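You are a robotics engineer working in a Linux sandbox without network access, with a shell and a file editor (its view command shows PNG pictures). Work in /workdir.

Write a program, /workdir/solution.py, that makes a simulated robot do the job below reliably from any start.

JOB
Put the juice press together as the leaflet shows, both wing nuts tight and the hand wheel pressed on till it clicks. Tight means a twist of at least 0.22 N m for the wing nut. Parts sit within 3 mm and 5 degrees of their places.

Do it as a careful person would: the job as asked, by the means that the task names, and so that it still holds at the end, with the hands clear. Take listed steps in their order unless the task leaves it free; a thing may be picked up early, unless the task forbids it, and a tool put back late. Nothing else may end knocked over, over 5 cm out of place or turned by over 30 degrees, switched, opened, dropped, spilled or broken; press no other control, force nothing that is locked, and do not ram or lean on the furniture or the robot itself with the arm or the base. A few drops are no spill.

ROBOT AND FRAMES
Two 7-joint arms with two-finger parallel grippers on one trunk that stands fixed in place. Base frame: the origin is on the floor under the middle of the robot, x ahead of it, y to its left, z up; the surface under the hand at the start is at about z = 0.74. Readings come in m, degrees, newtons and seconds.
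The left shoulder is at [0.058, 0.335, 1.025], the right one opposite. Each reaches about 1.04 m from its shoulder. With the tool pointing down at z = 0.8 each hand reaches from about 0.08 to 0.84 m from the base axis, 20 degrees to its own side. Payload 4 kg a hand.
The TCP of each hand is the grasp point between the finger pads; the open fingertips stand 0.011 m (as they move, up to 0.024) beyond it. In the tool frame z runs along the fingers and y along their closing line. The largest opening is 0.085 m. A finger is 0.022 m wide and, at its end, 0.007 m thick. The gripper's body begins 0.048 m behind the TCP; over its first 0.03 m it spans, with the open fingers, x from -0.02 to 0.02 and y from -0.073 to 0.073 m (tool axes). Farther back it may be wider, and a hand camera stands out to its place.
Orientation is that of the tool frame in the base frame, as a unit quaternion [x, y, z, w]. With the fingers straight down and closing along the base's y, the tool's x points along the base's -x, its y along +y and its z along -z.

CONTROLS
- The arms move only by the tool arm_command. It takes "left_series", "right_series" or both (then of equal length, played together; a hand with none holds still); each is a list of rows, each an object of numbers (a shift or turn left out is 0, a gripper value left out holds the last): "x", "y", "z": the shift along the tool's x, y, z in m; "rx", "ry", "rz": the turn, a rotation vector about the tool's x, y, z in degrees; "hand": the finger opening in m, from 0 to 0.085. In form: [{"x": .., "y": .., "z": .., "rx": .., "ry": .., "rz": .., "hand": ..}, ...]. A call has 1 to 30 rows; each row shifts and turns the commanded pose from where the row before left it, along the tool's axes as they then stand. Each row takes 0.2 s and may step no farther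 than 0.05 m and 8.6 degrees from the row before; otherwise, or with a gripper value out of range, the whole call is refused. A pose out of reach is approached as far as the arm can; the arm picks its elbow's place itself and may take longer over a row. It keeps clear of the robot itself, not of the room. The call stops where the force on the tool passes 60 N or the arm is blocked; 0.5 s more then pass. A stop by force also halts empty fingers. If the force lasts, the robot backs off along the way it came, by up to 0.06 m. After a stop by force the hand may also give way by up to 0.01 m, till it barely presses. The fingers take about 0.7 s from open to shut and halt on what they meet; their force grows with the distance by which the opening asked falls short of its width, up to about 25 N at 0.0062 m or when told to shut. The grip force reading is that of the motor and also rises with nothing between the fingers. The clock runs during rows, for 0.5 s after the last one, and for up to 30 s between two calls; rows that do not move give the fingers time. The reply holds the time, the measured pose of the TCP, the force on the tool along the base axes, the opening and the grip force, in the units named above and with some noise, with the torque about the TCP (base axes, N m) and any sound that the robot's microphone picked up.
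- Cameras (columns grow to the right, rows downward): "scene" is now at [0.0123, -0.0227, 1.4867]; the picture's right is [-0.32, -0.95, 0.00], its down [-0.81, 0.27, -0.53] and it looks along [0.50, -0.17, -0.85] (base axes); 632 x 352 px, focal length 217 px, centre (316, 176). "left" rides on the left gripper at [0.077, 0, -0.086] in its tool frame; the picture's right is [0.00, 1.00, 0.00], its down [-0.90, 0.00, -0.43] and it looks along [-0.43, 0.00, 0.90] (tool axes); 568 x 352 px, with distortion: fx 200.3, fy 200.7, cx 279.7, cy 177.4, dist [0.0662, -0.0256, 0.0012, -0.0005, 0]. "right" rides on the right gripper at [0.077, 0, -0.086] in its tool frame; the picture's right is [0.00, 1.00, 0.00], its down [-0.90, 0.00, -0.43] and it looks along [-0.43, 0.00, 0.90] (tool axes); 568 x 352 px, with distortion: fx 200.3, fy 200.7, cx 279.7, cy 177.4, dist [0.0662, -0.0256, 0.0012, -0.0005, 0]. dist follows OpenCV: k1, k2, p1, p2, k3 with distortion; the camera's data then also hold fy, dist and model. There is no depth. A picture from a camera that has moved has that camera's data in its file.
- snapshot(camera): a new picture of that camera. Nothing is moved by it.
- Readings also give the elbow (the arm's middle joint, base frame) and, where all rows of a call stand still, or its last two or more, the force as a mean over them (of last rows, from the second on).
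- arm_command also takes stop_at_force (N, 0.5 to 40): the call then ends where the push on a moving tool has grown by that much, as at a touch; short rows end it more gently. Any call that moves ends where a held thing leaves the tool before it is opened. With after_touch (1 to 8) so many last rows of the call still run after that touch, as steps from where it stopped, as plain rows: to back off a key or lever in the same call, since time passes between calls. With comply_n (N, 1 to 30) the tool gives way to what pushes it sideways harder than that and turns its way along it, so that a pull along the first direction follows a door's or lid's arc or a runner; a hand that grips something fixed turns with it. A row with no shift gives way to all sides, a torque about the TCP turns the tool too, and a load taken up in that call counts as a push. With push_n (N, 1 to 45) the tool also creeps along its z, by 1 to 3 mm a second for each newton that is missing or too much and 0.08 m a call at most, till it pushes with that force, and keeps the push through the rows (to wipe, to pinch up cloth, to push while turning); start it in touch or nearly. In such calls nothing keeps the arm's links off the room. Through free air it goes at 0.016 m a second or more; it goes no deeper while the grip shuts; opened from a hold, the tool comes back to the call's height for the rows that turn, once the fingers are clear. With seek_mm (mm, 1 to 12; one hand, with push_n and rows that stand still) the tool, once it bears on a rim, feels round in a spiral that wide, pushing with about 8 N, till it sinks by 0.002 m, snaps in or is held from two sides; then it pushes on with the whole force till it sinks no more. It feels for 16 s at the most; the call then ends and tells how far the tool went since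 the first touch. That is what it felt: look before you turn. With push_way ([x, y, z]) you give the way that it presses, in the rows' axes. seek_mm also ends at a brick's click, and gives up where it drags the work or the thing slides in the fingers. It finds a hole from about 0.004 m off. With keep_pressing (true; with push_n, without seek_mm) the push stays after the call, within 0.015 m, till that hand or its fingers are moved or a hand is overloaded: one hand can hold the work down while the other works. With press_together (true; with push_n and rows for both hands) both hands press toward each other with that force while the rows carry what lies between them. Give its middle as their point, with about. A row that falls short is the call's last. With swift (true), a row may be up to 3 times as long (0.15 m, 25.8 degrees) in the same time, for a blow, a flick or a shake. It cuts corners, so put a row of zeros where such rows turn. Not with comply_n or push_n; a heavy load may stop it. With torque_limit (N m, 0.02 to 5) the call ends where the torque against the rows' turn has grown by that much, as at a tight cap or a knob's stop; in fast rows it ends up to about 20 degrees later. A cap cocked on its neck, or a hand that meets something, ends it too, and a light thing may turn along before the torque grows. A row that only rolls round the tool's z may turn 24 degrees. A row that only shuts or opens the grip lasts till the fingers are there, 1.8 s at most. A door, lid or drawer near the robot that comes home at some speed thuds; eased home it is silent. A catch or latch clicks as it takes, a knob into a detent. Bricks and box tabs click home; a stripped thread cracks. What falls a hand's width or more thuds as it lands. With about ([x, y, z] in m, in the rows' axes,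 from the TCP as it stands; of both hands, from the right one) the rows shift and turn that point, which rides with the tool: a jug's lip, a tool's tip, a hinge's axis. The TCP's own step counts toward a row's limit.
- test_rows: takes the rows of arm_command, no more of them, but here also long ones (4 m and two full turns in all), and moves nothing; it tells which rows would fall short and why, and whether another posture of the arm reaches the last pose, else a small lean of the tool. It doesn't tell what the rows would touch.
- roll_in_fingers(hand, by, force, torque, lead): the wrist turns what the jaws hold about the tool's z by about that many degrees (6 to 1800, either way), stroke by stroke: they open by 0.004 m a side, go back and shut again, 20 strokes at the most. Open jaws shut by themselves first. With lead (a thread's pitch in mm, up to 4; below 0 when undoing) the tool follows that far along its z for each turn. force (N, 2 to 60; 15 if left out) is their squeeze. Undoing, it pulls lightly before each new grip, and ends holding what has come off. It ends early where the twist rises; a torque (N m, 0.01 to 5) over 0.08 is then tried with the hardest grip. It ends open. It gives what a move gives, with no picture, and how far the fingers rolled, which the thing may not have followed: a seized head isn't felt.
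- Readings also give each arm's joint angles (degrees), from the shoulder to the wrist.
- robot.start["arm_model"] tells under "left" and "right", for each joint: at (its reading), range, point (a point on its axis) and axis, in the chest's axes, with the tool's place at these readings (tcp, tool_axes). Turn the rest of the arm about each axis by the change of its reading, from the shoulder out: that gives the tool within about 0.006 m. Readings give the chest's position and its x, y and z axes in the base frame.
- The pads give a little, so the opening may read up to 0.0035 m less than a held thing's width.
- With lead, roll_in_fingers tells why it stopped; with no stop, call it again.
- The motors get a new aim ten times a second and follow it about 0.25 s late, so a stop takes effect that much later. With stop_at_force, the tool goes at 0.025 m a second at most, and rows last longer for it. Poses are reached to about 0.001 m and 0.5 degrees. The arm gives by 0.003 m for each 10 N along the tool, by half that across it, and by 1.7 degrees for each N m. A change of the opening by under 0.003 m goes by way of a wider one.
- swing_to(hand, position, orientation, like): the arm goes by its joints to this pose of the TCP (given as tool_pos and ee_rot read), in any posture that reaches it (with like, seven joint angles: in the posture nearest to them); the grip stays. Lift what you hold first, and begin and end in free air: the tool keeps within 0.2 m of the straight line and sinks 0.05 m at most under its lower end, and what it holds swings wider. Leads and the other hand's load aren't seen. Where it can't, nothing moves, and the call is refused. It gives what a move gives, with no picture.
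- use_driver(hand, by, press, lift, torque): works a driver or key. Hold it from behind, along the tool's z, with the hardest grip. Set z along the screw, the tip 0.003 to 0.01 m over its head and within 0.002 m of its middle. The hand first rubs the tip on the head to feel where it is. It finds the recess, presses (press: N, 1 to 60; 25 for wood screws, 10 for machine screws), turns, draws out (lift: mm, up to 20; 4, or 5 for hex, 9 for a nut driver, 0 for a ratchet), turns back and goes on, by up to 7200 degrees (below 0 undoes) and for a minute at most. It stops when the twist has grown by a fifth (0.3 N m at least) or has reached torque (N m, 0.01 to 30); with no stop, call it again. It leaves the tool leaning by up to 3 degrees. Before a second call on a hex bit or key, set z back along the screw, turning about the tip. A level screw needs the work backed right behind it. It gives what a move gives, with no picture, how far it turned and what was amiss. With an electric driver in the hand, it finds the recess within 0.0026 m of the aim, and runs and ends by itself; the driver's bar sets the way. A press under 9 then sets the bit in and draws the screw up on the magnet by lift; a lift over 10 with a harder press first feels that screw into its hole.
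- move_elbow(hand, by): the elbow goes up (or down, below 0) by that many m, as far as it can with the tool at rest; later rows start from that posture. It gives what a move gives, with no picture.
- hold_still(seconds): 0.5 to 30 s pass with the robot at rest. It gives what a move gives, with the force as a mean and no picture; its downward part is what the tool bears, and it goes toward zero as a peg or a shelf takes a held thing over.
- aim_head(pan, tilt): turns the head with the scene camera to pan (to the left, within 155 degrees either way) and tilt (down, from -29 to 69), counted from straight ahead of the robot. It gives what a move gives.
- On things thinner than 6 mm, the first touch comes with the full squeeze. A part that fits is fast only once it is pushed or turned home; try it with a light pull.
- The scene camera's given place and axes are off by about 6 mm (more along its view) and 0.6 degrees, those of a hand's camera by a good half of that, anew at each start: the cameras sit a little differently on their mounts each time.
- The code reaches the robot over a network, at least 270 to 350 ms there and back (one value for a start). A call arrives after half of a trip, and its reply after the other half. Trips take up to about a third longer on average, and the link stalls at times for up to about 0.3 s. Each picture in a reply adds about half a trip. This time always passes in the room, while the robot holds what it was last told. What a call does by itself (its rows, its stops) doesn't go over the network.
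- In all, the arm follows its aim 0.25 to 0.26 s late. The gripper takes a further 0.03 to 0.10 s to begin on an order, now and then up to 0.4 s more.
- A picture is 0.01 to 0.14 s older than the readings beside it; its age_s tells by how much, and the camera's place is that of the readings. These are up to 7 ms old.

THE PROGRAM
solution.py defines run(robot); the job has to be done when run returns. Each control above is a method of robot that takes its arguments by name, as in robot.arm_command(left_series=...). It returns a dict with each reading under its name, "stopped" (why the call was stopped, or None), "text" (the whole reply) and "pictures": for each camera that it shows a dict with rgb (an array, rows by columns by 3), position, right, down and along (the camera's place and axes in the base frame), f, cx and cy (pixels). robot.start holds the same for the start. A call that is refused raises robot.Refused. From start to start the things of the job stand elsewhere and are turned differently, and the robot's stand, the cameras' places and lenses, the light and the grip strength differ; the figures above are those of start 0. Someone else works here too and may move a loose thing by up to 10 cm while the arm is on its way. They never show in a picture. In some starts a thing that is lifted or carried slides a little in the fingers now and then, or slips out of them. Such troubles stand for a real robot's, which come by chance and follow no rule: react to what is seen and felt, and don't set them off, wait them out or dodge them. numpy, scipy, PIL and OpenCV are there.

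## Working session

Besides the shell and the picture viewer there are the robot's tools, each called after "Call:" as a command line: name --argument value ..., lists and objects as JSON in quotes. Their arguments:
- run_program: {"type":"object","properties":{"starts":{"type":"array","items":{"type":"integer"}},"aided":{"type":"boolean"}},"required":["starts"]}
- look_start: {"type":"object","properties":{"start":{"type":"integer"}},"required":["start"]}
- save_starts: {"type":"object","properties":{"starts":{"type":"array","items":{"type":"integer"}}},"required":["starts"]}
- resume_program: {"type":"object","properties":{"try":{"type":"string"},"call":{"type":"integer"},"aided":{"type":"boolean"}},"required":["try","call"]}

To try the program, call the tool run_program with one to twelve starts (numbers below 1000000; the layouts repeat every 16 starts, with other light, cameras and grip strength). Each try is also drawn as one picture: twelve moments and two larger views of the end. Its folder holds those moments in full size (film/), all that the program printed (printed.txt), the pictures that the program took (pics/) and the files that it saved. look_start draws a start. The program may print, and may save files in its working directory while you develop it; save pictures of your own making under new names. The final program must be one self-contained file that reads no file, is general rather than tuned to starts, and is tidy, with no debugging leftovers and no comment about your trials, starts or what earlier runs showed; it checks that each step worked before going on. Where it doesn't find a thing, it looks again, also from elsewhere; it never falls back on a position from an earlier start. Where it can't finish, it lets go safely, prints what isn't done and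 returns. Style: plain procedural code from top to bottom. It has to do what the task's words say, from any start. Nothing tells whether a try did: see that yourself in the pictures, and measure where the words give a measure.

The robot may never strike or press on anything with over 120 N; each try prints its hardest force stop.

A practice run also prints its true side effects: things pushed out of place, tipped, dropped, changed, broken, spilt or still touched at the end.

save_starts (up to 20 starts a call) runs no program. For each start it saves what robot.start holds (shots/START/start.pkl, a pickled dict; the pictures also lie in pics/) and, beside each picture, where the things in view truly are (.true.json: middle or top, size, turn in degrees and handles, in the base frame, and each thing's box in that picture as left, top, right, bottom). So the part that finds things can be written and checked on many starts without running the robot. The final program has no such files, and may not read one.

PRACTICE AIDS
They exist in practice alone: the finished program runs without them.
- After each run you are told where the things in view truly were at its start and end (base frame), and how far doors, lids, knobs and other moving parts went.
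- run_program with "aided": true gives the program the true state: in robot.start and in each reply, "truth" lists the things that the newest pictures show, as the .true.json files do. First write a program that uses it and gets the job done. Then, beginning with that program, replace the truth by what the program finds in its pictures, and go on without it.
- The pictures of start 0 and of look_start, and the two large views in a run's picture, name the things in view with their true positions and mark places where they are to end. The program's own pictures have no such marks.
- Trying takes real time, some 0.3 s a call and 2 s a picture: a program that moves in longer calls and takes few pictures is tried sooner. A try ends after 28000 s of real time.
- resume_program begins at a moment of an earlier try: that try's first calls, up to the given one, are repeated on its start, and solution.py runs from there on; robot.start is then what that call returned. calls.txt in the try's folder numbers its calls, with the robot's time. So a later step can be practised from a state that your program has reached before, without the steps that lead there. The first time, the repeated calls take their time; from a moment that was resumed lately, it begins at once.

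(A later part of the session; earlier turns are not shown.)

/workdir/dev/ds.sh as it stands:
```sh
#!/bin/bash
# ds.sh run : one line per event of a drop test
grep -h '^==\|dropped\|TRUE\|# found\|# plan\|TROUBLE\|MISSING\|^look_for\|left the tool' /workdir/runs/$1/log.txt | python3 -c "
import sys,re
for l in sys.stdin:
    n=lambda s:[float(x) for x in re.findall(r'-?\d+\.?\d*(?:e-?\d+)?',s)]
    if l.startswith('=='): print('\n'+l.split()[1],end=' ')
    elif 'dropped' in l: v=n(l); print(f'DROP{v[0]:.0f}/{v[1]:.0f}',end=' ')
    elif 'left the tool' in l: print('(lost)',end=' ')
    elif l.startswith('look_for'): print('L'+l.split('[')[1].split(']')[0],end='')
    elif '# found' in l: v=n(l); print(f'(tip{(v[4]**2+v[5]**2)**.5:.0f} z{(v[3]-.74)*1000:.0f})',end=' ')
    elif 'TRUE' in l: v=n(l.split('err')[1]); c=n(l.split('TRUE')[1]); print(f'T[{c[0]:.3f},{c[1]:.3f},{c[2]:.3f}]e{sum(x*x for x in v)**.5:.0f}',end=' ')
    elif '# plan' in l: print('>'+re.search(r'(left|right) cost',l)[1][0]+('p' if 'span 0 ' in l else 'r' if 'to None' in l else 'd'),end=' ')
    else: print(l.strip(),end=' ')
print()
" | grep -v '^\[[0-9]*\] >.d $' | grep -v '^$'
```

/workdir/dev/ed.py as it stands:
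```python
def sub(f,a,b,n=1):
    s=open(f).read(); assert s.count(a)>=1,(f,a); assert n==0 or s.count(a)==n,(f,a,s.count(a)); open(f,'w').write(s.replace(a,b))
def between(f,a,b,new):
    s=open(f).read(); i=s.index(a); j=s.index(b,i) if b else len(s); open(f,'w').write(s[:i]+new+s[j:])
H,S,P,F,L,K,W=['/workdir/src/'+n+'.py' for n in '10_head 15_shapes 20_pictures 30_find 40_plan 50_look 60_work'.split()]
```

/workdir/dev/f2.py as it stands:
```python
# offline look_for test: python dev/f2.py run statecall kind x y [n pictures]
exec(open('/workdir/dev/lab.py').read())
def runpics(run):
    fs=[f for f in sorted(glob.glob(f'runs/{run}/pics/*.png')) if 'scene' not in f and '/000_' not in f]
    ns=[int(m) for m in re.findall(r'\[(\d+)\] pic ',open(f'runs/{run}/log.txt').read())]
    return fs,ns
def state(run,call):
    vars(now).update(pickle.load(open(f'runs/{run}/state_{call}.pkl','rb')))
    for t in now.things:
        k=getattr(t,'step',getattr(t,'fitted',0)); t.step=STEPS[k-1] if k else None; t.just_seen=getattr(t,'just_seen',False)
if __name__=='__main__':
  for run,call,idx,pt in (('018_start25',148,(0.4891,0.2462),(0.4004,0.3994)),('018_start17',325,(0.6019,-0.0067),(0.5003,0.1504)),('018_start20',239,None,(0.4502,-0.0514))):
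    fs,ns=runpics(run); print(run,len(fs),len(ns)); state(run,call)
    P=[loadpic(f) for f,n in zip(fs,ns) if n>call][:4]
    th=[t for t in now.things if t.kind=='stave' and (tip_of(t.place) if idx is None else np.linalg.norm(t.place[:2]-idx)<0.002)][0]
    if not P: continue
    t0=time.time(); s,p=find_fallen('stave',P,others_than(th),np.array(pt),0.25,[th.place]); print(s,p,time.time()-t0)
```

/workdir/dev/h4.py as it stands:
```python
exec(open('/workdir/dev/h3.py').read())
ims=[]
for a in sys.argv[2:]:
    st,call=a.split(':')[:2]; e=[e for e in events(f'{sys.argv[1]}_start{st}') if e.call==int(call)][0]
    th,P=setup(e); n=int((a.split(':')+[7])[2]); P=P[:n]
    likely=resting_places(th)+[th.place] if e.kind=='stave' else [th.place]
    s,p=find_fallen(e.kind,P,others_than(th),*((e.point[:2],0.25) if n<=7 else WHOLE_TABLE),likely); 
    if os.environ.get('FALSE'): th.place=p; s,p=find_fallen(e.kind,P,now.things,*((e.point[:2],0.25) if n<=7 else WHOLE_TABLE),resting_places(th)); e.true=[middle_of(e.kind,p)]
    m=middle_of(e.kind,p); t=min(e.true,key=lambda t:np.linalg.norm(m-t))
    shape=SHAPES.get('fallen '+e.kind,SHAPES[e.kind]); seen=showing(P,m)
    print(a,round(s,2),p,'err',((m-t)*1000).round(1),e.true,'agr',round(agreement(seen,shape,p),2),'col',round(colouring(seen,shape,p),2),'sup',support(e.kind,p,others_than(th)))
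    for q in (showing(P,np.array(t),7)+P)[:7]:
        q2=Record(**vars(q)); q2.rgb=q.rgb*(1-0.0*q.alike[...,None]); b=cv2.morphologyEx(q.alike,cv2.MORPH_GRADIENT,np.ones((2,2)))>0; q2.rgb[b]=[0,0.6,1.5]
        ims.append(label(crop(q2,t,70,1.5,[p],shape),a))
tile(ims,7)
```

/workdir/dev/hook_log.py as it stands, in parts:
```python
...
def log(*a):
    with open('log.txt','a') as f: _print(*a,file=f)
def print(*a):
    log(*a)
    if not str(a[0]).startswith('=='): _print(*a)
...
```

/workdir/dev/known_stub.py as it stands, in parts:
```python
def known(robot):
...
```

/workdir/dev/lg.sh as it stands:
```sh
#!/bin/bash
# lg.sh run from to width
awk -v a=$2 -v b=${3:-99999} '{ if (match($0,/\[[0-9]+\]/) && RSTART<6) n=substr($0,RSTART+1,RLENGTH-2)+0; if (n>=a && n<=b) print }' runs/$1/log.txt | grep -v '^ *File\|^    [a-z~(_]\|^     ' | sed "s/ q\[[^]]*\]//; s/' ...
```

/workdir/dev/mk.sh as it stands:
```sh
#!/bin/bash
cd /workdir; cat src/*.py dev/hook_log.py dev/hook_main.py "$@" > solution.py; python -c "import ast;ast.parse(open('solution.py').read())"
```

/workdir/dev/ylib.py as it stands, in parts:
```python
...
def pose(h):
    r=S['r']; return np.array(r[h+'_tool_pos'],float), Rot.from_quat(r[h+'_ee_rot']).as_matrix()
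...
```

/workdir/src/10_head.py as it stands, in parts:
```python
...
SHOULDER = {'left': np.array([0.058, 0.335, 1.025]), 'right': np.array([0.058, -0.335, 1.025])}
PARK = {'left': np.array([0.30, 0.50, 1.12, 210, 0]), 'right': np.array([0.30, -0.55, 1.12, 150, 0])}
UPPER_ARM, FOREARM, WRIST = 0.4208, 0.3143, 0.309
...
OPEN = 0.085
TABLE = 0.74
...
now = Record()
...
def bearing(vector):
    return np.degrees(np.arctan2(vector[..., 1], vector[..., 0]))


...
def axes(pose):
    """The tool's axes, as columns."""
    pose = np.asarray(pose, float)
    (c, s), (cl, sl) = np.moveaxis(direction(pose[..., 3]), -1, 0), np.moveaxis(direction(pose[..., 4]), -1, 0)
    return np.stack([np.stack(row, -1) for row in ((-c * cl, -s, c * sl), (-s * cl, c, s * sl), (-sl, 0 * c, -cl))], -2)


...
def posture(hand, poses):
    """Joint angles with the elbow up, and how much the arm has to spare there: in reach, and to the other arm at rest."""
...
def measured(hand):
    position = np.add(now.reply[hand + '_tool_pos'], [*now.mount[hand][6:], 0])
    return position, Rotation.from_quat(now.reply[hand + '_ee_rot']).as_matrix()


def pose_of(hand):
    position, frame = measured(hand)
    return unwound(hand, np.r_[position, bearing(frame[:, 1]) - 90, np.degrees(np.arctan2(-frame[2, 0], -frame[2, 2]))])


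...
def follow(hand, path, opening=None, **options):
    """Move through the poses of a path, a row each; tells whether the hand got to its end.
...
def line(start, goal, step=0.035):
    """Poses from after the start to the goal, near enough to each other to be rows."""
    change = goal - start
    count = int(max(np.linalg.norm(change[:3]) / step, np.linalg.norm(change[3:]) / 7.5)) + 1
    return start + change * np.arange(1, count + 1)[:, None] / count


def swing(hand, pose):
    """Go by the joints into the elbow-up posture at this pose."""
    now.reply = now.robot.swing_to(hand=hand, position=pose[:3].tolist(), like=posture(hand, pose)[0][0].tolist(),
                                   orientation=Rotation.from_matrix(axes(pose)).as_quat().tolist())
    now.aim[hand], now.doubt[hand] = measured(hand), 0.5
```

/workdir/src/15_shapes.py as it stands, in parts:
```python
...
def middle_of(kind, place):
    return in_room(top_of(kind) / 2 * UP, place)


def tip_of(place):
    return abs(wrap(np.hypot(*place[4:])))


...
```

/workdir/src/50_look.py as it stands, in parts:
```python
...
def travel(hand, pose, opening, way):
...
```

View /workdir/pics/a.png

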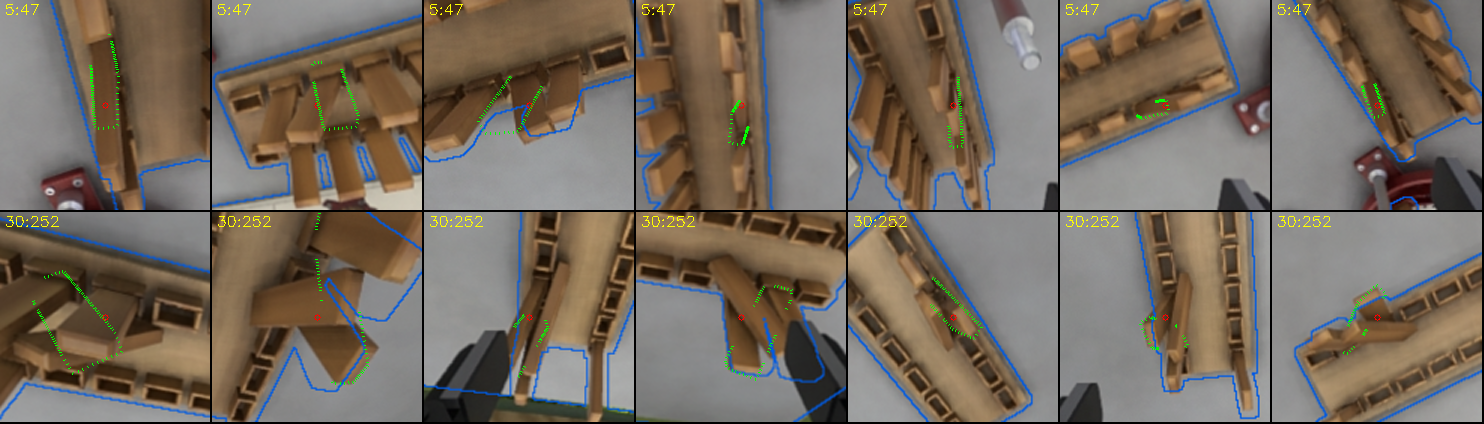

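```bash
cd /workdir && export OMP_NUM_THREADS=1 && for s in 33 26; do dev/ds.sh 027_start$s; done; python dev/h4.py 027 33:267 26:218; grep -h -B3 'left the tool' runs/01[0-9]*/log.txt runs/02[01]*/log.txt | cut -c1-200 | head -60
```

```text
[53] >ld DROP2/14 L61(tip84 z9) T[0.711,0.014,0.752]e2 >rp L93(tip90 z5) T[0.682,-0.032,0.745]e1 >rr L119(tip0 z0) T[0.700,-0.050,0.790]e2 >rd 
[145] >rd DROP0/20 L154(tip0 z12) T[0.607,0.123,0.802]e1 >rd 
[191] >ld DROP10/15 L202(tip90 z48) T[0.453,-0.103,0.789]e1 >lr L230(tip0 z0) T[0.400,0.050,0.790]e1 >ld 
[260] >ld DROP9/12 L267(tip81 z43) T[0.563,-0.089,0.788]e3 TROUBLE no hand can get at the stave 
[43] >rd DROP11/15 L50(tip96 z49) T[0.558,-0.231,0.785]e2 >lr L86(tip0 z0) T[0.452,-0.099,0.790]e1 >rd 
[113] >rd DROP16/22 L120(tip80 z38) T[0.529,-0.272,0.788]e1 >rr L148(tip90 z6) T[0.575,-0.541,0.745]e2 >rr L178(tip0 z0) T[0.600,-0.599,0.790]e1 >rd 
[211] >rd DROP2/11 L218(tip79 z36) T[0.593,-0.096,0.787]e2 T[0.570,-0.152,0.818]e69 >rd 
[255] >rd DROP5/25 L262(tip65 z6) T[0.555,0.061,0.765]e3 T[0.570,-0.152,0.818]e220 >ld 
[298] >rd DROP15/28 L308(tip90 z5) T[0.523,-0.036,0.745]e0 T[0.570,-0.152,0.818]e145 >lr L348(tip0 z0) T[0.451,0.099,0.790]e2 T[0.570,-0.152,0.818]e281 >rd 
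[374] >ld DROP10/15 L382(tip90 z5) T[0.544,-0.021,0.745]e0 T[0.570,-0.152,0.818]e152 >lr L420(tip0 z0) T[0.451,0.100,0.790]e1 T[0.570,-0.152,0.818]e281 >rd 
33:267 0.73 [  0.5463  -0.1348 128.4273   0.7831  68.057   43.1403] err [-0.5  0.8  3.3] [[0.563, -0.089, 0.788]] agr 0.86 col 1.0 sup 1.0
26:218 0.65 [  0.5707  -0.1383 148.4816   0.7958 100.5569   6.4904] err [ 0.7  1.1 -0.5] [[0.593, -0.096, 0.787], [0.57, -0.152, 0.818]] agr 0.76 col 1.0 sup 1.0
   # lower gap -0.3 off [-0.7657  0.1727]
  [75] t174.3 pick_up>set_finge r 296.8 0.7 786.3 y240.4 l0.0 s0.3 F[-0.1,0.0,0.6] T[-0.04,0.01,0.01] w13.4 q[45,37,-14,113,16,32,-9]   
  [76] t175.4 fit_part>pick_up r 296.9 0.5 805.9 y240.4 l0.0 s0.3 F[-0.3,-0.3,0.8] T[-0.02,0.0,0.03] w13.4 q[44,35,-15,112,15,35,-8]   
  [77] t179.7 set_down>go r 363.1 -212.4 839.1 y179.8 l-0.0 s0.0 F[0.1,1.4,-0.6] T[0.01,-0.03,0.0] w0.1 q[20,22,-1,126,1,32,-22]  row 15: the held thing left the tool ['heard: thud, thud']
--
chest axes: [[1.0, 0.0, 0.0001], [0.0, 1.0, 0.0001], [-0.0001, -0.0001, 1.0]]
head pan, tilt: [-18.4, 58.1]
  [163] t291.9 let_go>set_finge r 469.7 -370.5 954.6 y70.6 l0.1 s0.6 F[-4.4,2.6,2.0] T[0.05,0.04,0.26] w34.0 q[-14,20,-10,100,4,61,-107]   
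  [164] t293.2 fit_part>let_go r 471.1 -370.2 978.9 y70.0 l-0.3 s0.1 F[-0.7,0.6,1.4] T[0.0,-0.02,0.01] w33.2 q[-13,19,-10,97,4,64,-108]  row 1: the held thing left the tool 
--
   # lower gap -0.2 off [-0.3  0.1]
  [111] t280.7 pick_up>set_finge r 554.1 144.7 852.9 y269.9 l-8.2 s0.1 F[-1.0,-0.4,-1.0] T[-0.03,-0.01,-0.02] w10.4 q[30,61,-33,49,25,70,36]   
  [112] t281.7 pick_up>pick_up r 553.6 143.9 872.3 y269.9 l-8.1 s-0.0 F[-0.6,-0.2,-0.7] T[-0.01,-0.01,-0.01] w10.4 q[30,60,-33,47,24,72,37]   
  [113] t286.7 set_down>go r 610.0 -157.9 982.3 y147.5 l-8.2 s0.4 F[1.2,-0.5,-0.3] T[0.12,0.08,0.0] w0.0 q[19,36,-4,68,9,71,-57]  row 21: the held thing left the tool ['heard: thud']
--
  [292] t703.7 move_part>pick_up l 662.6 183.0 870.1 y108.0 l0.3 s0.1 F[-0.7,-0.4,-0.8] T[0.0,-0.01,0.01] w10.1 q[8,52,-14,59,12,70,52]   
  [293] t707.4 go>travel l 551.0 -57.0 978.9 y149.9 l-0.2 s-0.3 F[1.0,0.4,0.4] T[0.01,-0.02,0.03] w0.0 q[36,48,-5,46,4,86,-10]   ['heard: thud']
look_for stave [293] t707 [ 0.5514 -0.0566  0.76  ]
  [294] t708.4 go>travel l 551.1 -56.7 979.4 y149.9 l-0.2 s-0.3 F[0.4,-0.5,0.8] T[0.03,-0.02,0.03] w0.0 q[36,48,-5,46,4,86,-10]  row 1: the held thing left the tool 
--
   # lower gap -0.7 off [-0.3 -0.2]
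  [206] t499.1 pick_up>set_finge r 532.4 141.7 851.1 y278.5 l-0.1 s0.1 F[-0.4,0.0,-0.4] T[-0.02,-0.03,-0.02] w10.1 q[38,61,-20,44,18,77,46]   
  [207] t500.4 move_part>pick_up r 532.1 141.8 871.0 y278.5 l-0.1 s0.2 F[0.7,0.4,-0.9] T[0.03,0.01,-0.02] w10.1 q[39,60,-20,43,17,79,46]   
  [208] t504.1 go>travel r 520.6 -182.8 970.7 y296.2 l0.2 s0.5 F[0.2,-4.0,1.1] T[0.31,0.08,0.05] w0.0 q[0,30,-28,85,14,68,86]  row 15: the held thing left the tool ['heard: thud']
--
   # lower gap -0.4 off [-0.2 -0.3]
  [267] t602.1 pick_up>set_finge r 480.0 -28.7 765.4 y188.7 l0.1 s-0.2 F[0.4,0.4,0.6] T[-0.03,0.02,0.01] w18.6 q[36,47,1,91,-1,42,-26]   
  [268] t603.2 move_part>pick_up r 479.8 -28.8 785.8 y188.7 l0.1 s-0.1 F[0.5,0.7,-0.1] T[-0.03,-0.02,0.02] w18.6 q[36,45,1,91,-1,44,-26]   
  [269] t605.7 go>travel r 496.1 -81.8 919.6 y213.8 l-0.1 s0.0 F[-0.1,-0.5,0.2] T[0.04,0.02,-0.03] w0.1 q[26,33,-6,86,4,61,1]  row 8: the held thing left the tool ['heard: thud']
--
   # lower gap -0.7 off [0.5 0.1]
  [248] t676.9 pick_up>set_finge r 351.9 50.5 765.4 y223.8 l0.0 s-0.3 F[-0.6,-0.2,-0.2] T[-0.01,-0.01,0.0] w18.7 q[46,45,-10,99,12,37,-18]   
  [249] t678.0 move_part>pick_up r 352.2 49.7 785.3 y223.7 l0.2 s-0.2 F[0.3,-0.4,0.1] T[0.02,0.0,-0.02] w18.7 q[45,43,-11,99,11,40,-18]   
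  [250] t682.4 go>travel r 426.9 -9.1 943.3 y312.2 l0.1 s0.7 F[-1.2,-0.3,2.4] T[-0.06,-0.15,-0.02] w0.0 q[18,34,-38,87,22,66,72]  row 18: the held thing left the tool ['heard: thud']
--
   # lower gap -1.0 off [-0.1 -0.6]
  [137] t295.1 pick_up>set_finge l 558.2 187.7 857.7 y212.1 l8.1 s-0.1 F[0.2,-0.1,-0.7] T[-0.01,-0.01,0.02] w23.9 q[14,42,3,80,-8,63,-40]   
  [138] t296.2 move_part>pick_up l 559.1 188.3 877.5 y212.1 l8.0 s-0.1 F[-0.2,0.1,-0.1] T[0.03,-0.02,0.0] w23.9 q[14,41,3,79,-8,66,-40]   
  [139] t300.7 go>travel l 496.5 -99.0 904.8 y125.5 l7.9 s-0.1 F[0.8,0.0,-0.2] T[0.0,0.0,-0.04] w0.0 q[41,56,-11,45,10,88,5]  row 19: the held thing left the tool 
--
   # lower gap -0.8 off [-0.4  0.3]
  [249] t579.3 pick_up>set_finge r 560.2 -524.9 831.6 y99.6 l0.0 s0.2 F[-0.2,0.6,0.6] T[-0.01,0.02,0.02] w26.0 q[-18,43,6,84,-5,53,-55]   
  [250] t580.7 move_part>pick_up r 561.1 -525.2 851.3 y99.6 l0.0 s0.2 F[-0.2,0.4,-5.1] T[0.05,0.02,0.01] w26.0 q[-18,42,6,83,-4,56,-56]   
  [251] t584.4 go>travel r 623.3 -297.5 978.0 y167.5 l0.0 s-0.2 F[-0.7,1.1,0.4] T[-0.1,-0.05,-0.02] w0.0 q[-3,38,-12,65,7,77,-21]  row 14: the held thing left the tool ['heard: thud']
```

View /workdir/pics/a.png

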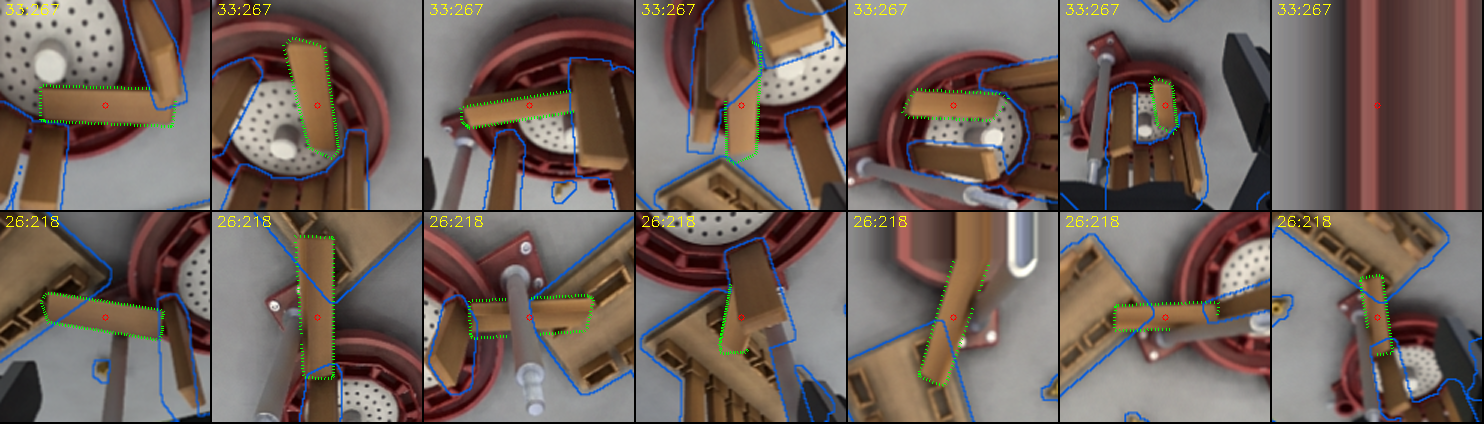

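```bash
cd /workdir && export OMP_NUM_THREADS=1 && cp -r src src_027 && cat dev/lab.py | head -40; cat > dev/p1.py <<'EOF'
# collect found fallen staves with their states
__name__='x'
exec(open('/workdir/dev/f2.py').read())
out=[]
for r in sorted(glob.glob('runs/02[2-9]*')+glob.glob('runs/01[89]*')):
    call=None
    if not os.path.exists(r+'/log.txt'): continue
    for l in open(r+'/log.txt'):
        if l.startswith('look_for stave'): call=int(l.split('[')[1].split(']')[0])
        elif l.startswith('look_for'): call=None
        elif call and '# found' in l and os.path.exists(f'{r}/state_{call}.pkl'):
            p=np.array([float(x) for x in re.findall(r'-?\d+\.?\d*(?:e-?\d+)?',l)])
            if len(p)!=6 or not tip_of(p): continue
            try: state(r[5:],call)
            except Exception as e: continue
            m=middle_of('stave',p); d=np.linalg.norm(m[:2]-now.base.place[:2]); dr=np.linalg.norm(m[:2]-now.rack.place[:2])
            n=sum(1 for t in now.things if t.kind=='stave' and t.step)
            out.append((r[5:],call,p,d,dr,n)); print(r[5:],call,f'db {d:.3f} dr {dr:.3f} z {(m[2]-TABLE)*1000:.0f} tip {tip_of(p):.0f} seated {n}') if d<0.15 else 0
pickle.dump(out,open('data/fallen.pkl','wb')); print(len(out))
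EOF
python dev/p1.py
```

```text
import glob,re,json,sys,pickle,os,time
os.chdir('/workdir')
exec(''.join(open(f).read() for f in sorted(glob.glob('/workdir/src/*.py'))))
np.set_printoptions(precision=4,suppress=True,linewidth=190)
def reset():
    now.mount={h:np.zeros(8) for h in HANDS}; now.grey={h:np.full(3,150.) for h in HANDS}
reset()
def loadpic(f,opening=0.085):
    d=json.load(open(f[:-4]+'.json')); d['rgb']=cv2.imread(f)[:,:,::-1].copy()
    p=prepared('left' if 'left' in os.path.basename(f) else 'right',d,opening); p.file=f; return p
def pics(s):
    return [loadpic(f) for f in sorted(glob.glob(f'data/{s}/pics/*.png')) if '000_' not in f and 'scene' not in f]
STARTS=[0]+list(range(2,16))
def truth(s):
    T={}
    for f in glob.glob(f'shots/{s%16}/pics/*.true.json'):
        for t in json.load(open(f))['things']:
            T.setdefault(t['name'],[])
            if not any(np.linalg.norm(np.array(t['centre'])-u['centre'])<0.01 for u in T[t['name']]): T[t['name']].append(t)
    return T
def show(i): return (np.clip(i*150,0,255)).astype(np.uint8)[...,::-1].copy()
def tile(ims,cols,out='pics/a.png'):
    h=max(i.shape[0] for i in ims);w=max(i.shape[1] for i in ims)
    ims=[cv2.copyMakeBorder(i,0,h-i.shape[0]+2,0,w-i.shape[1]+2,0) for i in ims]
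    while len(ims)%cols: ims.append(ims[0]*0)
    cv2.imwrite(out,np.vstack([np.hstack(ims[i:i+cols]) for i in range(0,len(ims),cols)]))
def label(i,t): cv2.putText(i,str(t),(4,14),0,0.5,(0,255,255),1); return i
019_start13 23 db 0.040 dr 0.345 z 50 tip 90 seated 3
019_start13 95 db 0.127 dr 0.345 z 5 tip 90 seated 6
019_start13 161 db 0.138 dr 0.212 z 5 tip 90 seated 8
025_start31 139 db 0.139 dr 0.152 z 12 tip 97 seated 1
025_start31 163 db 0.140 dr 0.152 z 13 tip 97 seated 1
025_start31 176 db 0.140 dr 0.152 z 13 tip 97 seated 1
025_start31 190 db 0.140 dr 0.151 z 13 tip 97 seated 1
025_start31 205 db 0.142 dr 0.149 z 12 tip 97 seated 1
025_start31 218 db 0.143 dr 0.149 z 12 tip 97 seated 1
025_start31 236 db 0.144 dr 0.148 z 12 tip 97 seated 1
025_start31 251 db 0.144 dr 0.148 z 11 tip 96 seated 1
025_start31 265 db 0.145 dr 0.147 z 11 tip 94 seated 1
026_start19 123 db 0.041 dr 0.287 z 47 tip 82 seated 3
026_start19 232 db 0.126 dr 0.179 z 12 tip 90 seated 4
026_start19 300 db 0.086 dr 0.332 z 45 tip 90 seated 5
026_start20 121 db 0.017 dr 0.305 z 50 tip 90 seated 5
026_start24 72 db 0.133 dr 0.220 z 5 tip 90 seated 4
026_start24 144 db 0.028 dr 0.322 z 51 tip 94 seated 5
026_start26 30 db 0.137 dr 0.378 z 25 tip 89 seated 0
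026_start26 103 db 0.128 dr 0.161 z 8 tip 91 seated 1
026_start30 64 db 0.129 dr 0.335 z 27 tip 115 seated 3
026_start31 61 db 0.139 dr 0.154 z 12 tip 90 seated 3
026_start33 227 db 0.030 dr 0.259 z 45 tip 96 seated 4
026_start33 302 db 0.063 dr 0.278 z 50 tip 90 seated 5
026_start5 46 db 0.130 dr 0.264 z 25 tip 64 seated 2
027_start19 76 db 0.144 dr 0.290 z 5 tip 90 seated 4
027_start19 213 db 0.079 dr 0.191 z 53 tip 76 seated 6
027_start19 293 db 0.135 dr 0.150 z 19 tip 80 seated 7
027_start23 80 db 0.130 dr 0.402 z 5 tip 90 seated 2
027_start26 50 db 0.024 dr 0.274 z 44 tip 96 seated 2
027_start26 120 db 0.074 dr 0.322 z 47 tip 80 seated 3
027_start26 218 db 0.116 dr 0.135 z 45 tip 79 seated 4
027_start28 243 db 0.142 dr 0.160 z 12 tip 86 seated 9
027_start31 117 db 0.022 dr 0.308 z 50 tip 96 seated 3
027_start31 314 db 0.035 dr 0.255 z 49 tip 82 seated 6
027_start31 400 db 0.149 dr 0.239 z 5 tip 90 seated 7
027_start33 202 db 0.067 dr 0.314 z 48 tip 90 seated 5
027_start33 267 db 0.049 dr 0.251 z 51 tip 81 seated 6
027_start41 137 db 0.033 dr 0.336 z 49 tip 82 seated 2
027_start41 391 db 0.017 dr 0.319 z 45 tip 90 seated 6
027_start5 114 db 0.136 dr 0.244 z 24 tip 65 seated 3
027_start5 150 db 0.136 dr 0.244 z 24 tip 65 seated 3
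027_start5 216 db 0.149 dr 0.167 z 12 tip 90 seated 4
118
```

```bash
cd /workdir && export OMP_NUM_THREADS=1 && cat dev/known.py | cut -c1-220 | head -40; python - <<'EOF'
exec(open('/workdir/dev/ed.py').read())
# swing may be refused
sub(H,'''    """Go by the joints into the elbow-up posture at this pose."""
    now.reply = now.robot.swing_to(hand=hand, position=pose[:3].tolist(), like=posture(hand, pose)[0][0].tolist(),
                                   orientation=Rotation.from_matrix(axes(pose)).as_quat().tolist())
    now.aim[hand], now.doubt[hand] = measured(hand), 0.5
''','''    """Go by the joints into the elbow-up posture at this pose; tells whether the arm found a way there."""
    try:
        now.reply = now.robot.swing_to(hand=hand, position=pose[:3].tolist(), like=posture(hand, pose)[0][0].tolist(),
                                       orientation=Rotation.from_matrix(axes(pose)).as_quat().tolist())
    except now.robot.Refused:
        return False
    finally:
        now.aim[hand], now.doubt[hand] = measured(hand), 0.5
    return True
''')
EOF
dev/lg.sh 027_start28 268 282 250; grep -a '\[27[6-9]\]\|\[280\]' runs/027_start28/log.txt | cut -c1-260; tail -5 runs/027_start28/log.txt | cut -c1-400
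```

```text
# writes dev/known_stub.py : known(robot) restores the state after take_stock for a layout seen before
import glob,pickle,base64,zlib,re,os
S={}
N={}
for r in sorted(glob.glob('/workdir/runs/*')):
    st=sorted(glob.glob(r+'/state_*.pkl'),key=lambda f:int(re.findall(r'\d+',f)[-1]))
    if not st or int(re.findall(r'\d+',st[0])[-1])>53 or 'calibrate' not in open(r+'/log.txt').read(): continue
    n=int(re.search(r'start(\d+)',r)[1]); S[n%16]=open(st[0],'rb').read(); N[n%16]=n
print(dict(sorted(N.items())))
open('/workdir/dev/known_stub.py','w').write(f'''
def known(robot):
    import base64,zlib
    S={{k:pickle.loads(v) for k,v in pickle.loads(zlib.decompress(base64.b64decode({base64.b64encode(zlib.compress(pickle.dumps(S))).decode()!r}))).items()}}
    T=robot.start['truth']; T=T.get('things',T) if isinstance(T,dict) else T
    c=np.array([t['centre'][:2] for t in T if t['name']=='drain plate'][0])
    k=min(S,key=lambda k:min(np.linalg.norm(t.place[:2]-c) for t in S[k]['things'] if t.kind=='drain plate'))
    vars(now).update(S[k]); now.robot,now.reply,now.out=robot,robot.start,None; now.aim,now.doubt={{}},{{}}
    now.failed=[]
    for t in now.things: t.place=np.r_[t.place,0,0][:6]; t.just_seen=False; t.step=None
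    for hand in HANDS: swing(hand,PARK[hand])
    return k
''')
 [268] t758.2 go>travel r 530.2 -76.6 886.6 y171.9 l15.1 s-0.2 F[-0.6,-0.4,-0.3] w35.0 
 [269] t759.4 go>travel r 529.2 -75.0 799.6 y172.1 l15.2 s-0.2 F[-0.3,0.9,-0.3] w35.0 
 [270] t760.4 pick_up>reach_dow r 529.3 -76.3 798.4 y172.0 l15.1 s-0.2 F[-0.3,-0.5,0.3] w35.0 {sf: 5} 
 [271] t762.5 g>lower r 529.8 -76.4 768.1 y172.0 l15.1 s-0.2 F[0.6,0.3,0.9] w35.0 {sf: 4} 
 # lower gap 0.3 off [0.3 0.3]
 [272] t763.8 pick_up>set_finge r 530.1 -75.4 768.5 y172.0 l15.0 s-0.2 F[0.8,0.1,1.5] w25.4 
 [273] t764.9 move_part>pick_up r 528.7 -75.7 787.5 y172.0 l15.1 s-0.2 F[-0.2,-1.1,-0.2] w25.4 
 [274] t771.4 go>travel r 602.2 33.4 838.0 y269.8 l-79.2 s0.2 F[0.0,0.4,0.7] w25.4 
 [275] t772.4 lower>centre r 601.2 31.6 832.3 y269.7 l-79.1 s0.1 F[0.4,0.3,0.6] w25.4 {sf: 5} 
 [276] t774.4 g>lower r 600.7 32.4 814.1 y269.7 l-79.1 s0.1 F[0.2,0.0,1.7] w25.4 {sf: 3} row 1: TOUCH 
 # lower gap 1.0 off [-0.7 -0.7]
 [277] t775.6 let_go>set_finge r 600.9 32.2 812.9 y269.7 l-79.1 s0.1 F[-0.8,0.3,-0.1] w35.7 
 [278] t776.9 put_aside>let_go r 602.0 32.6 868.6 y269.7 l-78.9 s0.1 F[-0.4,0.4,-0.4] w35.7 
look_for stave [278] t777 [0.5995 0.0492 0.7914]
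 [279] t784.4 go>travel r 301.2 -552.8 1117.1 y150.5 l0.1 s-0.4 F[0.3,0.2,0.1] w84.9 
 [280] t785.6 go>travel r 301.0 -550.7 1118.4 y150.1 l-0.1 s0.1 F[-0.1,-0.2,0.3] w84.9 
 # TRUE [0.505, -0.072, 0.754] [0.024, 0.01, 0.1] 82.0 err [ 0.4 -0.7 -1.5]
TROUBLE it found no way there; nothing moved
 [281] t787.2 go>travel r 301.2 -551.0 1118.1 y150.0 l-0.1 s-0.0 F[0.6,0.1,-0.7] w84.9 
 [282] t788.4 go>travel r 301.2 -550.8 1119.0 y150.0 l-0.0 s0.1 F[-0.6,-0.3,-1.2] w84.9 
Refused: it found no way there; nothing moved

  [276] t774.4 g>lower r 600.7 32.4 814.1 y269.7 l-79.1 s0.1 F[0.2,0.0,1.7] T[0.04,0.01,0.01] w25.4 q[-12,79,-34,80,115,-53,-33] {'stop_at_force': 3} row 1: TOUCH 
  [277] t775.6 let_go>set_finge r 600.9 32.2 812.9 y269.7 l-79.1 s0.1 F[-0.8,0.3,-0.1] T[0.02,0.02,-0.01] w35.7 q[-12,79,-34,80,115,-53,-33]   
  [278] t776.9 put_aside>let_go r 602.0 32.6 868.6 y269.7 l-78.9 s0.1 F[-0.4,0.4,-0.4] T[0.06,-0.01,-0.03] w35.7 q[-12,72,-34,83,114,-53,-37]   
look_for stave [278] t777 [0.5995 0.0492 0.7914]
  [279] t784.4 go>travel r 301.2 -552.8 1117.1 y150.5 l0.1 s-0.4 F[0.3,0.2,0.1] T[0.01,0.0,0.0] w84.9 q[-157,-14,-94,90,166,-90,-147]   
  [280] t785.6 go>travel r 301.0 -550.7 1118.4 y150.1 l-0.1 s0.1 F[-0.1,-0.2,0.3] T[0.05,0.01,0.05] w84.9 q[-154,-16,-89,90,164,-90,-145]   
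           ~~~~~~~~~~~~^^
Refused: it found no way there; nothing moved
```

```bash
cd /workdir && export OMP_NUM_THREADS=1 && python dev/known.py >/dev/null; cat > dev/e7.py <<'EOF'

def stretched(hand,lean):
    p=PARK[hand]; w=p[:3]-WRIST*axes(p)[:,2]
    q=np.r_[0,0,0,bearing(w-SHOULDER[hand])+180,lean]; q[:3]=w+WRIST*axes(q)[:,2]; return q
def _run(robot):
    known(robot)
    for lean in (-50,-70):
        h='right'
        travel(h,np.array([0.5287,-0.0757,0.86,172,15.]),OPEN,None)
        follow(h,line(pose_of(h),np.array([0.55,-0.03,0.95,172,15.])))
        follow(h,line(pose_of(h),np.array([0.602,0.0334,0.93,269.8,-79.2])))
        follow(h,line(pose_of(h),np.array([0.602,0.0334,0.88,269.8,-79.2])))
        travel(h,PARK[h],OPEN,None)
        print(now.reply[h+'_joint angles'])
        if not swing(h,PARK[h]):
            q=stretched(h,lean); print(q,posture(h,q))
            print('stretch',swing(h,q),now.reply[h+'_joint angles'])
            print('park',swing(h,PARK[h]),now.reply[h+'_joint angles'])
        else: print('direct ok')
EOF
dev/mk.sh dev/known_stub.py dev/e7.py
```

```text
(no output)
```

Call:
run_program --starts '[28]' --aided true

```text
start 28: the program ran to its end; ended at 62 s after 14 calls; force stops 0; side effects: none; picture: runs/028_start28/film.png
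truly, at the start (base frame, m): drain plate middle [0.287, 0.222, 0.755], turned -117.0 degrees; juice strainer middle [0.292, -0.121, 0.757], turned 13.0 degrees; oak stave middle [0.44, 0.184, 0.802], turned -102.0 degrees; oak stave middle [0.431, 0.145, 0.802], turned -102.0 degrees; oak stave middle [0.423, 0.106, 0.802], turned -102.0 degrees; oak stave middle [0.414, 0.067, 0.802], turned -102.0 degrees; oak stave middle [0.406, 0.028, 0.802], turned -102.0 degrees; oak stave middle [0.397, -0.011, 0.802], turned -102.0 degrees; oak stave middle [0.508, 0.17, 0.802], turned -102.0 degrees; oak stave middle [0.5, 0.13, 0.802], turned -102.0 degrees; oak stave middle [0.491, 0.091, 0.802], turned -102.0 degrees; oak stave middle [0.483, 0.052, 0.802], turned -102.0 degrees; oak stave middle [0.474, 0.013, 0.802], turned -102.0 degrees; oak stave middle [0.466, -0.026, 0.802], turned -102.0 degrees; basket hoop middle [0.305, -0.366, 0.749], turned -126.0 degrees; press head middle [0.508, -0.525, 0.798], turned -95.0 degrees
truly, at the end (base frame, m): drain plate middle [0.287, 0.222, 0.755], turned -117.0 degrees; juice strainer middle [0.292, -0.121, 0.757], turned 13.0 degrees; oak stave middle [0.44, 0.184, 0.802], turned -102.0 degrees; oak stave middle [0.431, 0.145, 0.802], turned -102.0 degrees; oak stave middle [0.423, 0.106, 0.802], turned -102.0 degrees; oak stave middle [0.414, 0.067, 0.802], turned -102.0 degrees; oak stave middle [0.406, 0.028, 0.802], turned -102.0 degrees; oak stave middle [0.397, -0.011, 0.802], turned -102.0 degrees; oak stave middle [0.508, 0.17, 0.802], turned -102.0 degrees; oak stave middle [0.5, 0.13, 0.802], turned -102.0 degrees; oak stave middle [0.491, 0.091, 0.802], turned -102.0 degrees; oak stave middle [0.483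, 0.052, 0.802], turned -102.0 degrees; oak stave middle [0.474, 0.013, 0.802], turned -102.0 degrees; oak stave middle [0.466, -0.026, 0.802], turned -102.0 degrees; basket hoop middle [0.305, -0.366, 0.749], turned -126.0 degrees; press head middle [0.508, -0.525, 0.798], turned -95.0 degrees
[-110.4, 23.6, -96.5, 90.1, 23.2, 92.3, -15.9]
direct ok
[-110.6, 20.1, -92.3, 89.6, 19.9, 91.3, -11.5]
direct ok
```

```bash
cd /workdir && export OMP_NUM_THREADS=1 && cat > dev/e7.py <<'EOF'

def stretched(hand,lean):
    p=PARK[hand]; w=p[:3]-WRIST*axes(p)[:,2]
    q=np.r_[0,0,0,bearing(w-SHOULDER[hand])+180,lean]; q[:3]=w+WRIST*axes(q)[:,2]; return q
def _run(robot):
    known(robot)
    for h,lean in (('right',-50),('right',-70),('left',-60)):
        q=stretched(h,-70); swing(h,q); j=posture(h,q)[0][0]; j[4]+=170; j[5]*=-1; j[6]=-160 if j[6]>=0 else 160
        now.reply=now.robot.swing_to(hand=h,position=q[:3].tolist(),like=j.tolist(),orientation=Rotation.from_matrix(axes(q)).as_quat().tolist()); now.aim[h]=measured(h)
        print('flipped',now.reply[h+'_joint angles'])
        follow(h,line(pose_of(h),PARK[h]))
        print(now.reply[h+'_joint angles'])
        if not swing(h,PARK[h]):
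            q=stretched(h,lean); print(q,posture(h,q))
            print('stretch',swing(h,q),now.reply[h+'_joint angles'])
            print('park',swing(h,PARK[h]),now.reply[h+'_joint angles'])
        else: print('direct ok',now.reply[h+'_joint angles'])
EOF
dev/mk.sh dev/known_stub.py dev/e7.py
```

```text
(no output)
```

Call:
run_program --starts '[28]' --aided true

```text
start 28: the program ran to its end; ended at 108 s after 16 calls; force stops 0; side effects: none; picture: runs/029_start28/film.png
truly, at the start (base frame, m): drain plate middle [0.287, 0.222, 0.755], turned -117.0 degrees; juice strainer middle [0.292, -0.121, 0.757], turned 13.0 degrees; oak stave middle [0.44, 0.184, 0.802], turned -102.0 degrees; oak stave middle [0.431, 0.145, 0.802], turned -102.0 degrees; oak stave middle [0.423, 0.106, 0.802], turned -102.0 degrees; oak stave middle [0.414, 0.067, 0.802], turned -102.0 degrees; oak stave middle [0.406, 0.028, 0.802], turned -102.0 degrees; oak stave middle [0.397, -0.011, 0.802], turned -102.0 degrees; oak stave middle [0.508, 0.17, 0.802], turned -102.0 degrees; oak stave middle [0.5, 0.13, 0.802], turned -102.0 degrees; oak stave middle [0.491, 0.091, 0.802], turned -102.0 degrees; oak stave middle [0.483, 0.052, 0.802], turned -102.0 degrees; oak stave middle [0.474, 0.013, 0.802], turned -102.0 degrees; oak stave middle [0.466, -0.026, 0.802], turned -102.0 degrees; basket hoop middle [0.305, -0.366, 0.749], turned -126.0 degrees; press head middle [0.508, -0.525, 0.798], turned -95.0 degrees
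truly, at the end (base frame, m): drain plate middle [0.287, 0.222, 0.755], turned -117.0 degrees; juice strainer middle [0.292, -0.121, 0.757], turned 13.0 degrees; oak stave middle [0.44, 0.184, 0.802], turned -102.0 degrees; oak stave middle [0.431, 0.145, 0.802], turned -102.0 degrees; oak stave middle [0.423, 0.106, 0.802], turned -102.0 degrees; oak stave middle [0.414, 0.067, 0.802], turned -102.0 degrees; oak stave middle [0.406, 0.028, 0.802], turned -102.0 degrees; oak stave middle [0.397, -0.011, 0.802], turned -102.0 degrees; oak stave middle [0.508, 0.17, 0.802], turned -102.0 degrees; oak stave middle [0.5, 0.13, 0.802], turned -102.0 degrees; oak stave middle [0.491, 0.091, 0.802], turned -102.0 degrees; oak stave middle [0.483, 0.052, 0.802], turned -102.0 degrees; oak stave middle [0.474, 0.013, 0.802], turned -102.0 degrees; oak stave middle [0.466, -0.026, 0.802], turned -102.0 degrees; basket hoop middle [0.305, -0.366, 0.749], turned -126.0 degrees; press head middle [0.508, -0.525, 0.798], turned -95.0 degrees
flipped [-29.2, 1.1, 13.8, 92.1, 175.2, -16.6, -175.3]
[-67.3, -0.5, -21.0, 86.5, 175.3, -77.5, -166.2]
direct ok [-35.6, 1.2, 7.3, 91.8, 0.0, 86.9, 12.8]
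flipped [-20.7, 0.9, 22.6, 92.3, 174.1, -16.7, -173.9]
[-38.3, -1.1, 7.5, 87.5, 175.4, -79.1, -166.6]
direct ok [-34.4, 1.2, 8.4, 91.7, 0.0, 86.9, 12.8]
flipped [-57.8, -2.4, -21.1, 95.2, 171.1, -17.0, -171.3]
[-134.3, -18.4, -71.8, 94.0, 162.4, -92.1, -147.6]
[  0.5211   0.6507   1.2745 214.2869 -60.    ] (array([[-34.2869,  -2.8579,   0.    ,  95.8264,   0.    ,  27.0315,   0.    ]]), array([0.0571]))
stretch True [-35.7, -2.8, -0.2, 95.7, -2.0, 27.0, 2.2]
park True [-34.2, -2.9, 1.2, 95.6, 0.1, 87.1, 5.3]
```

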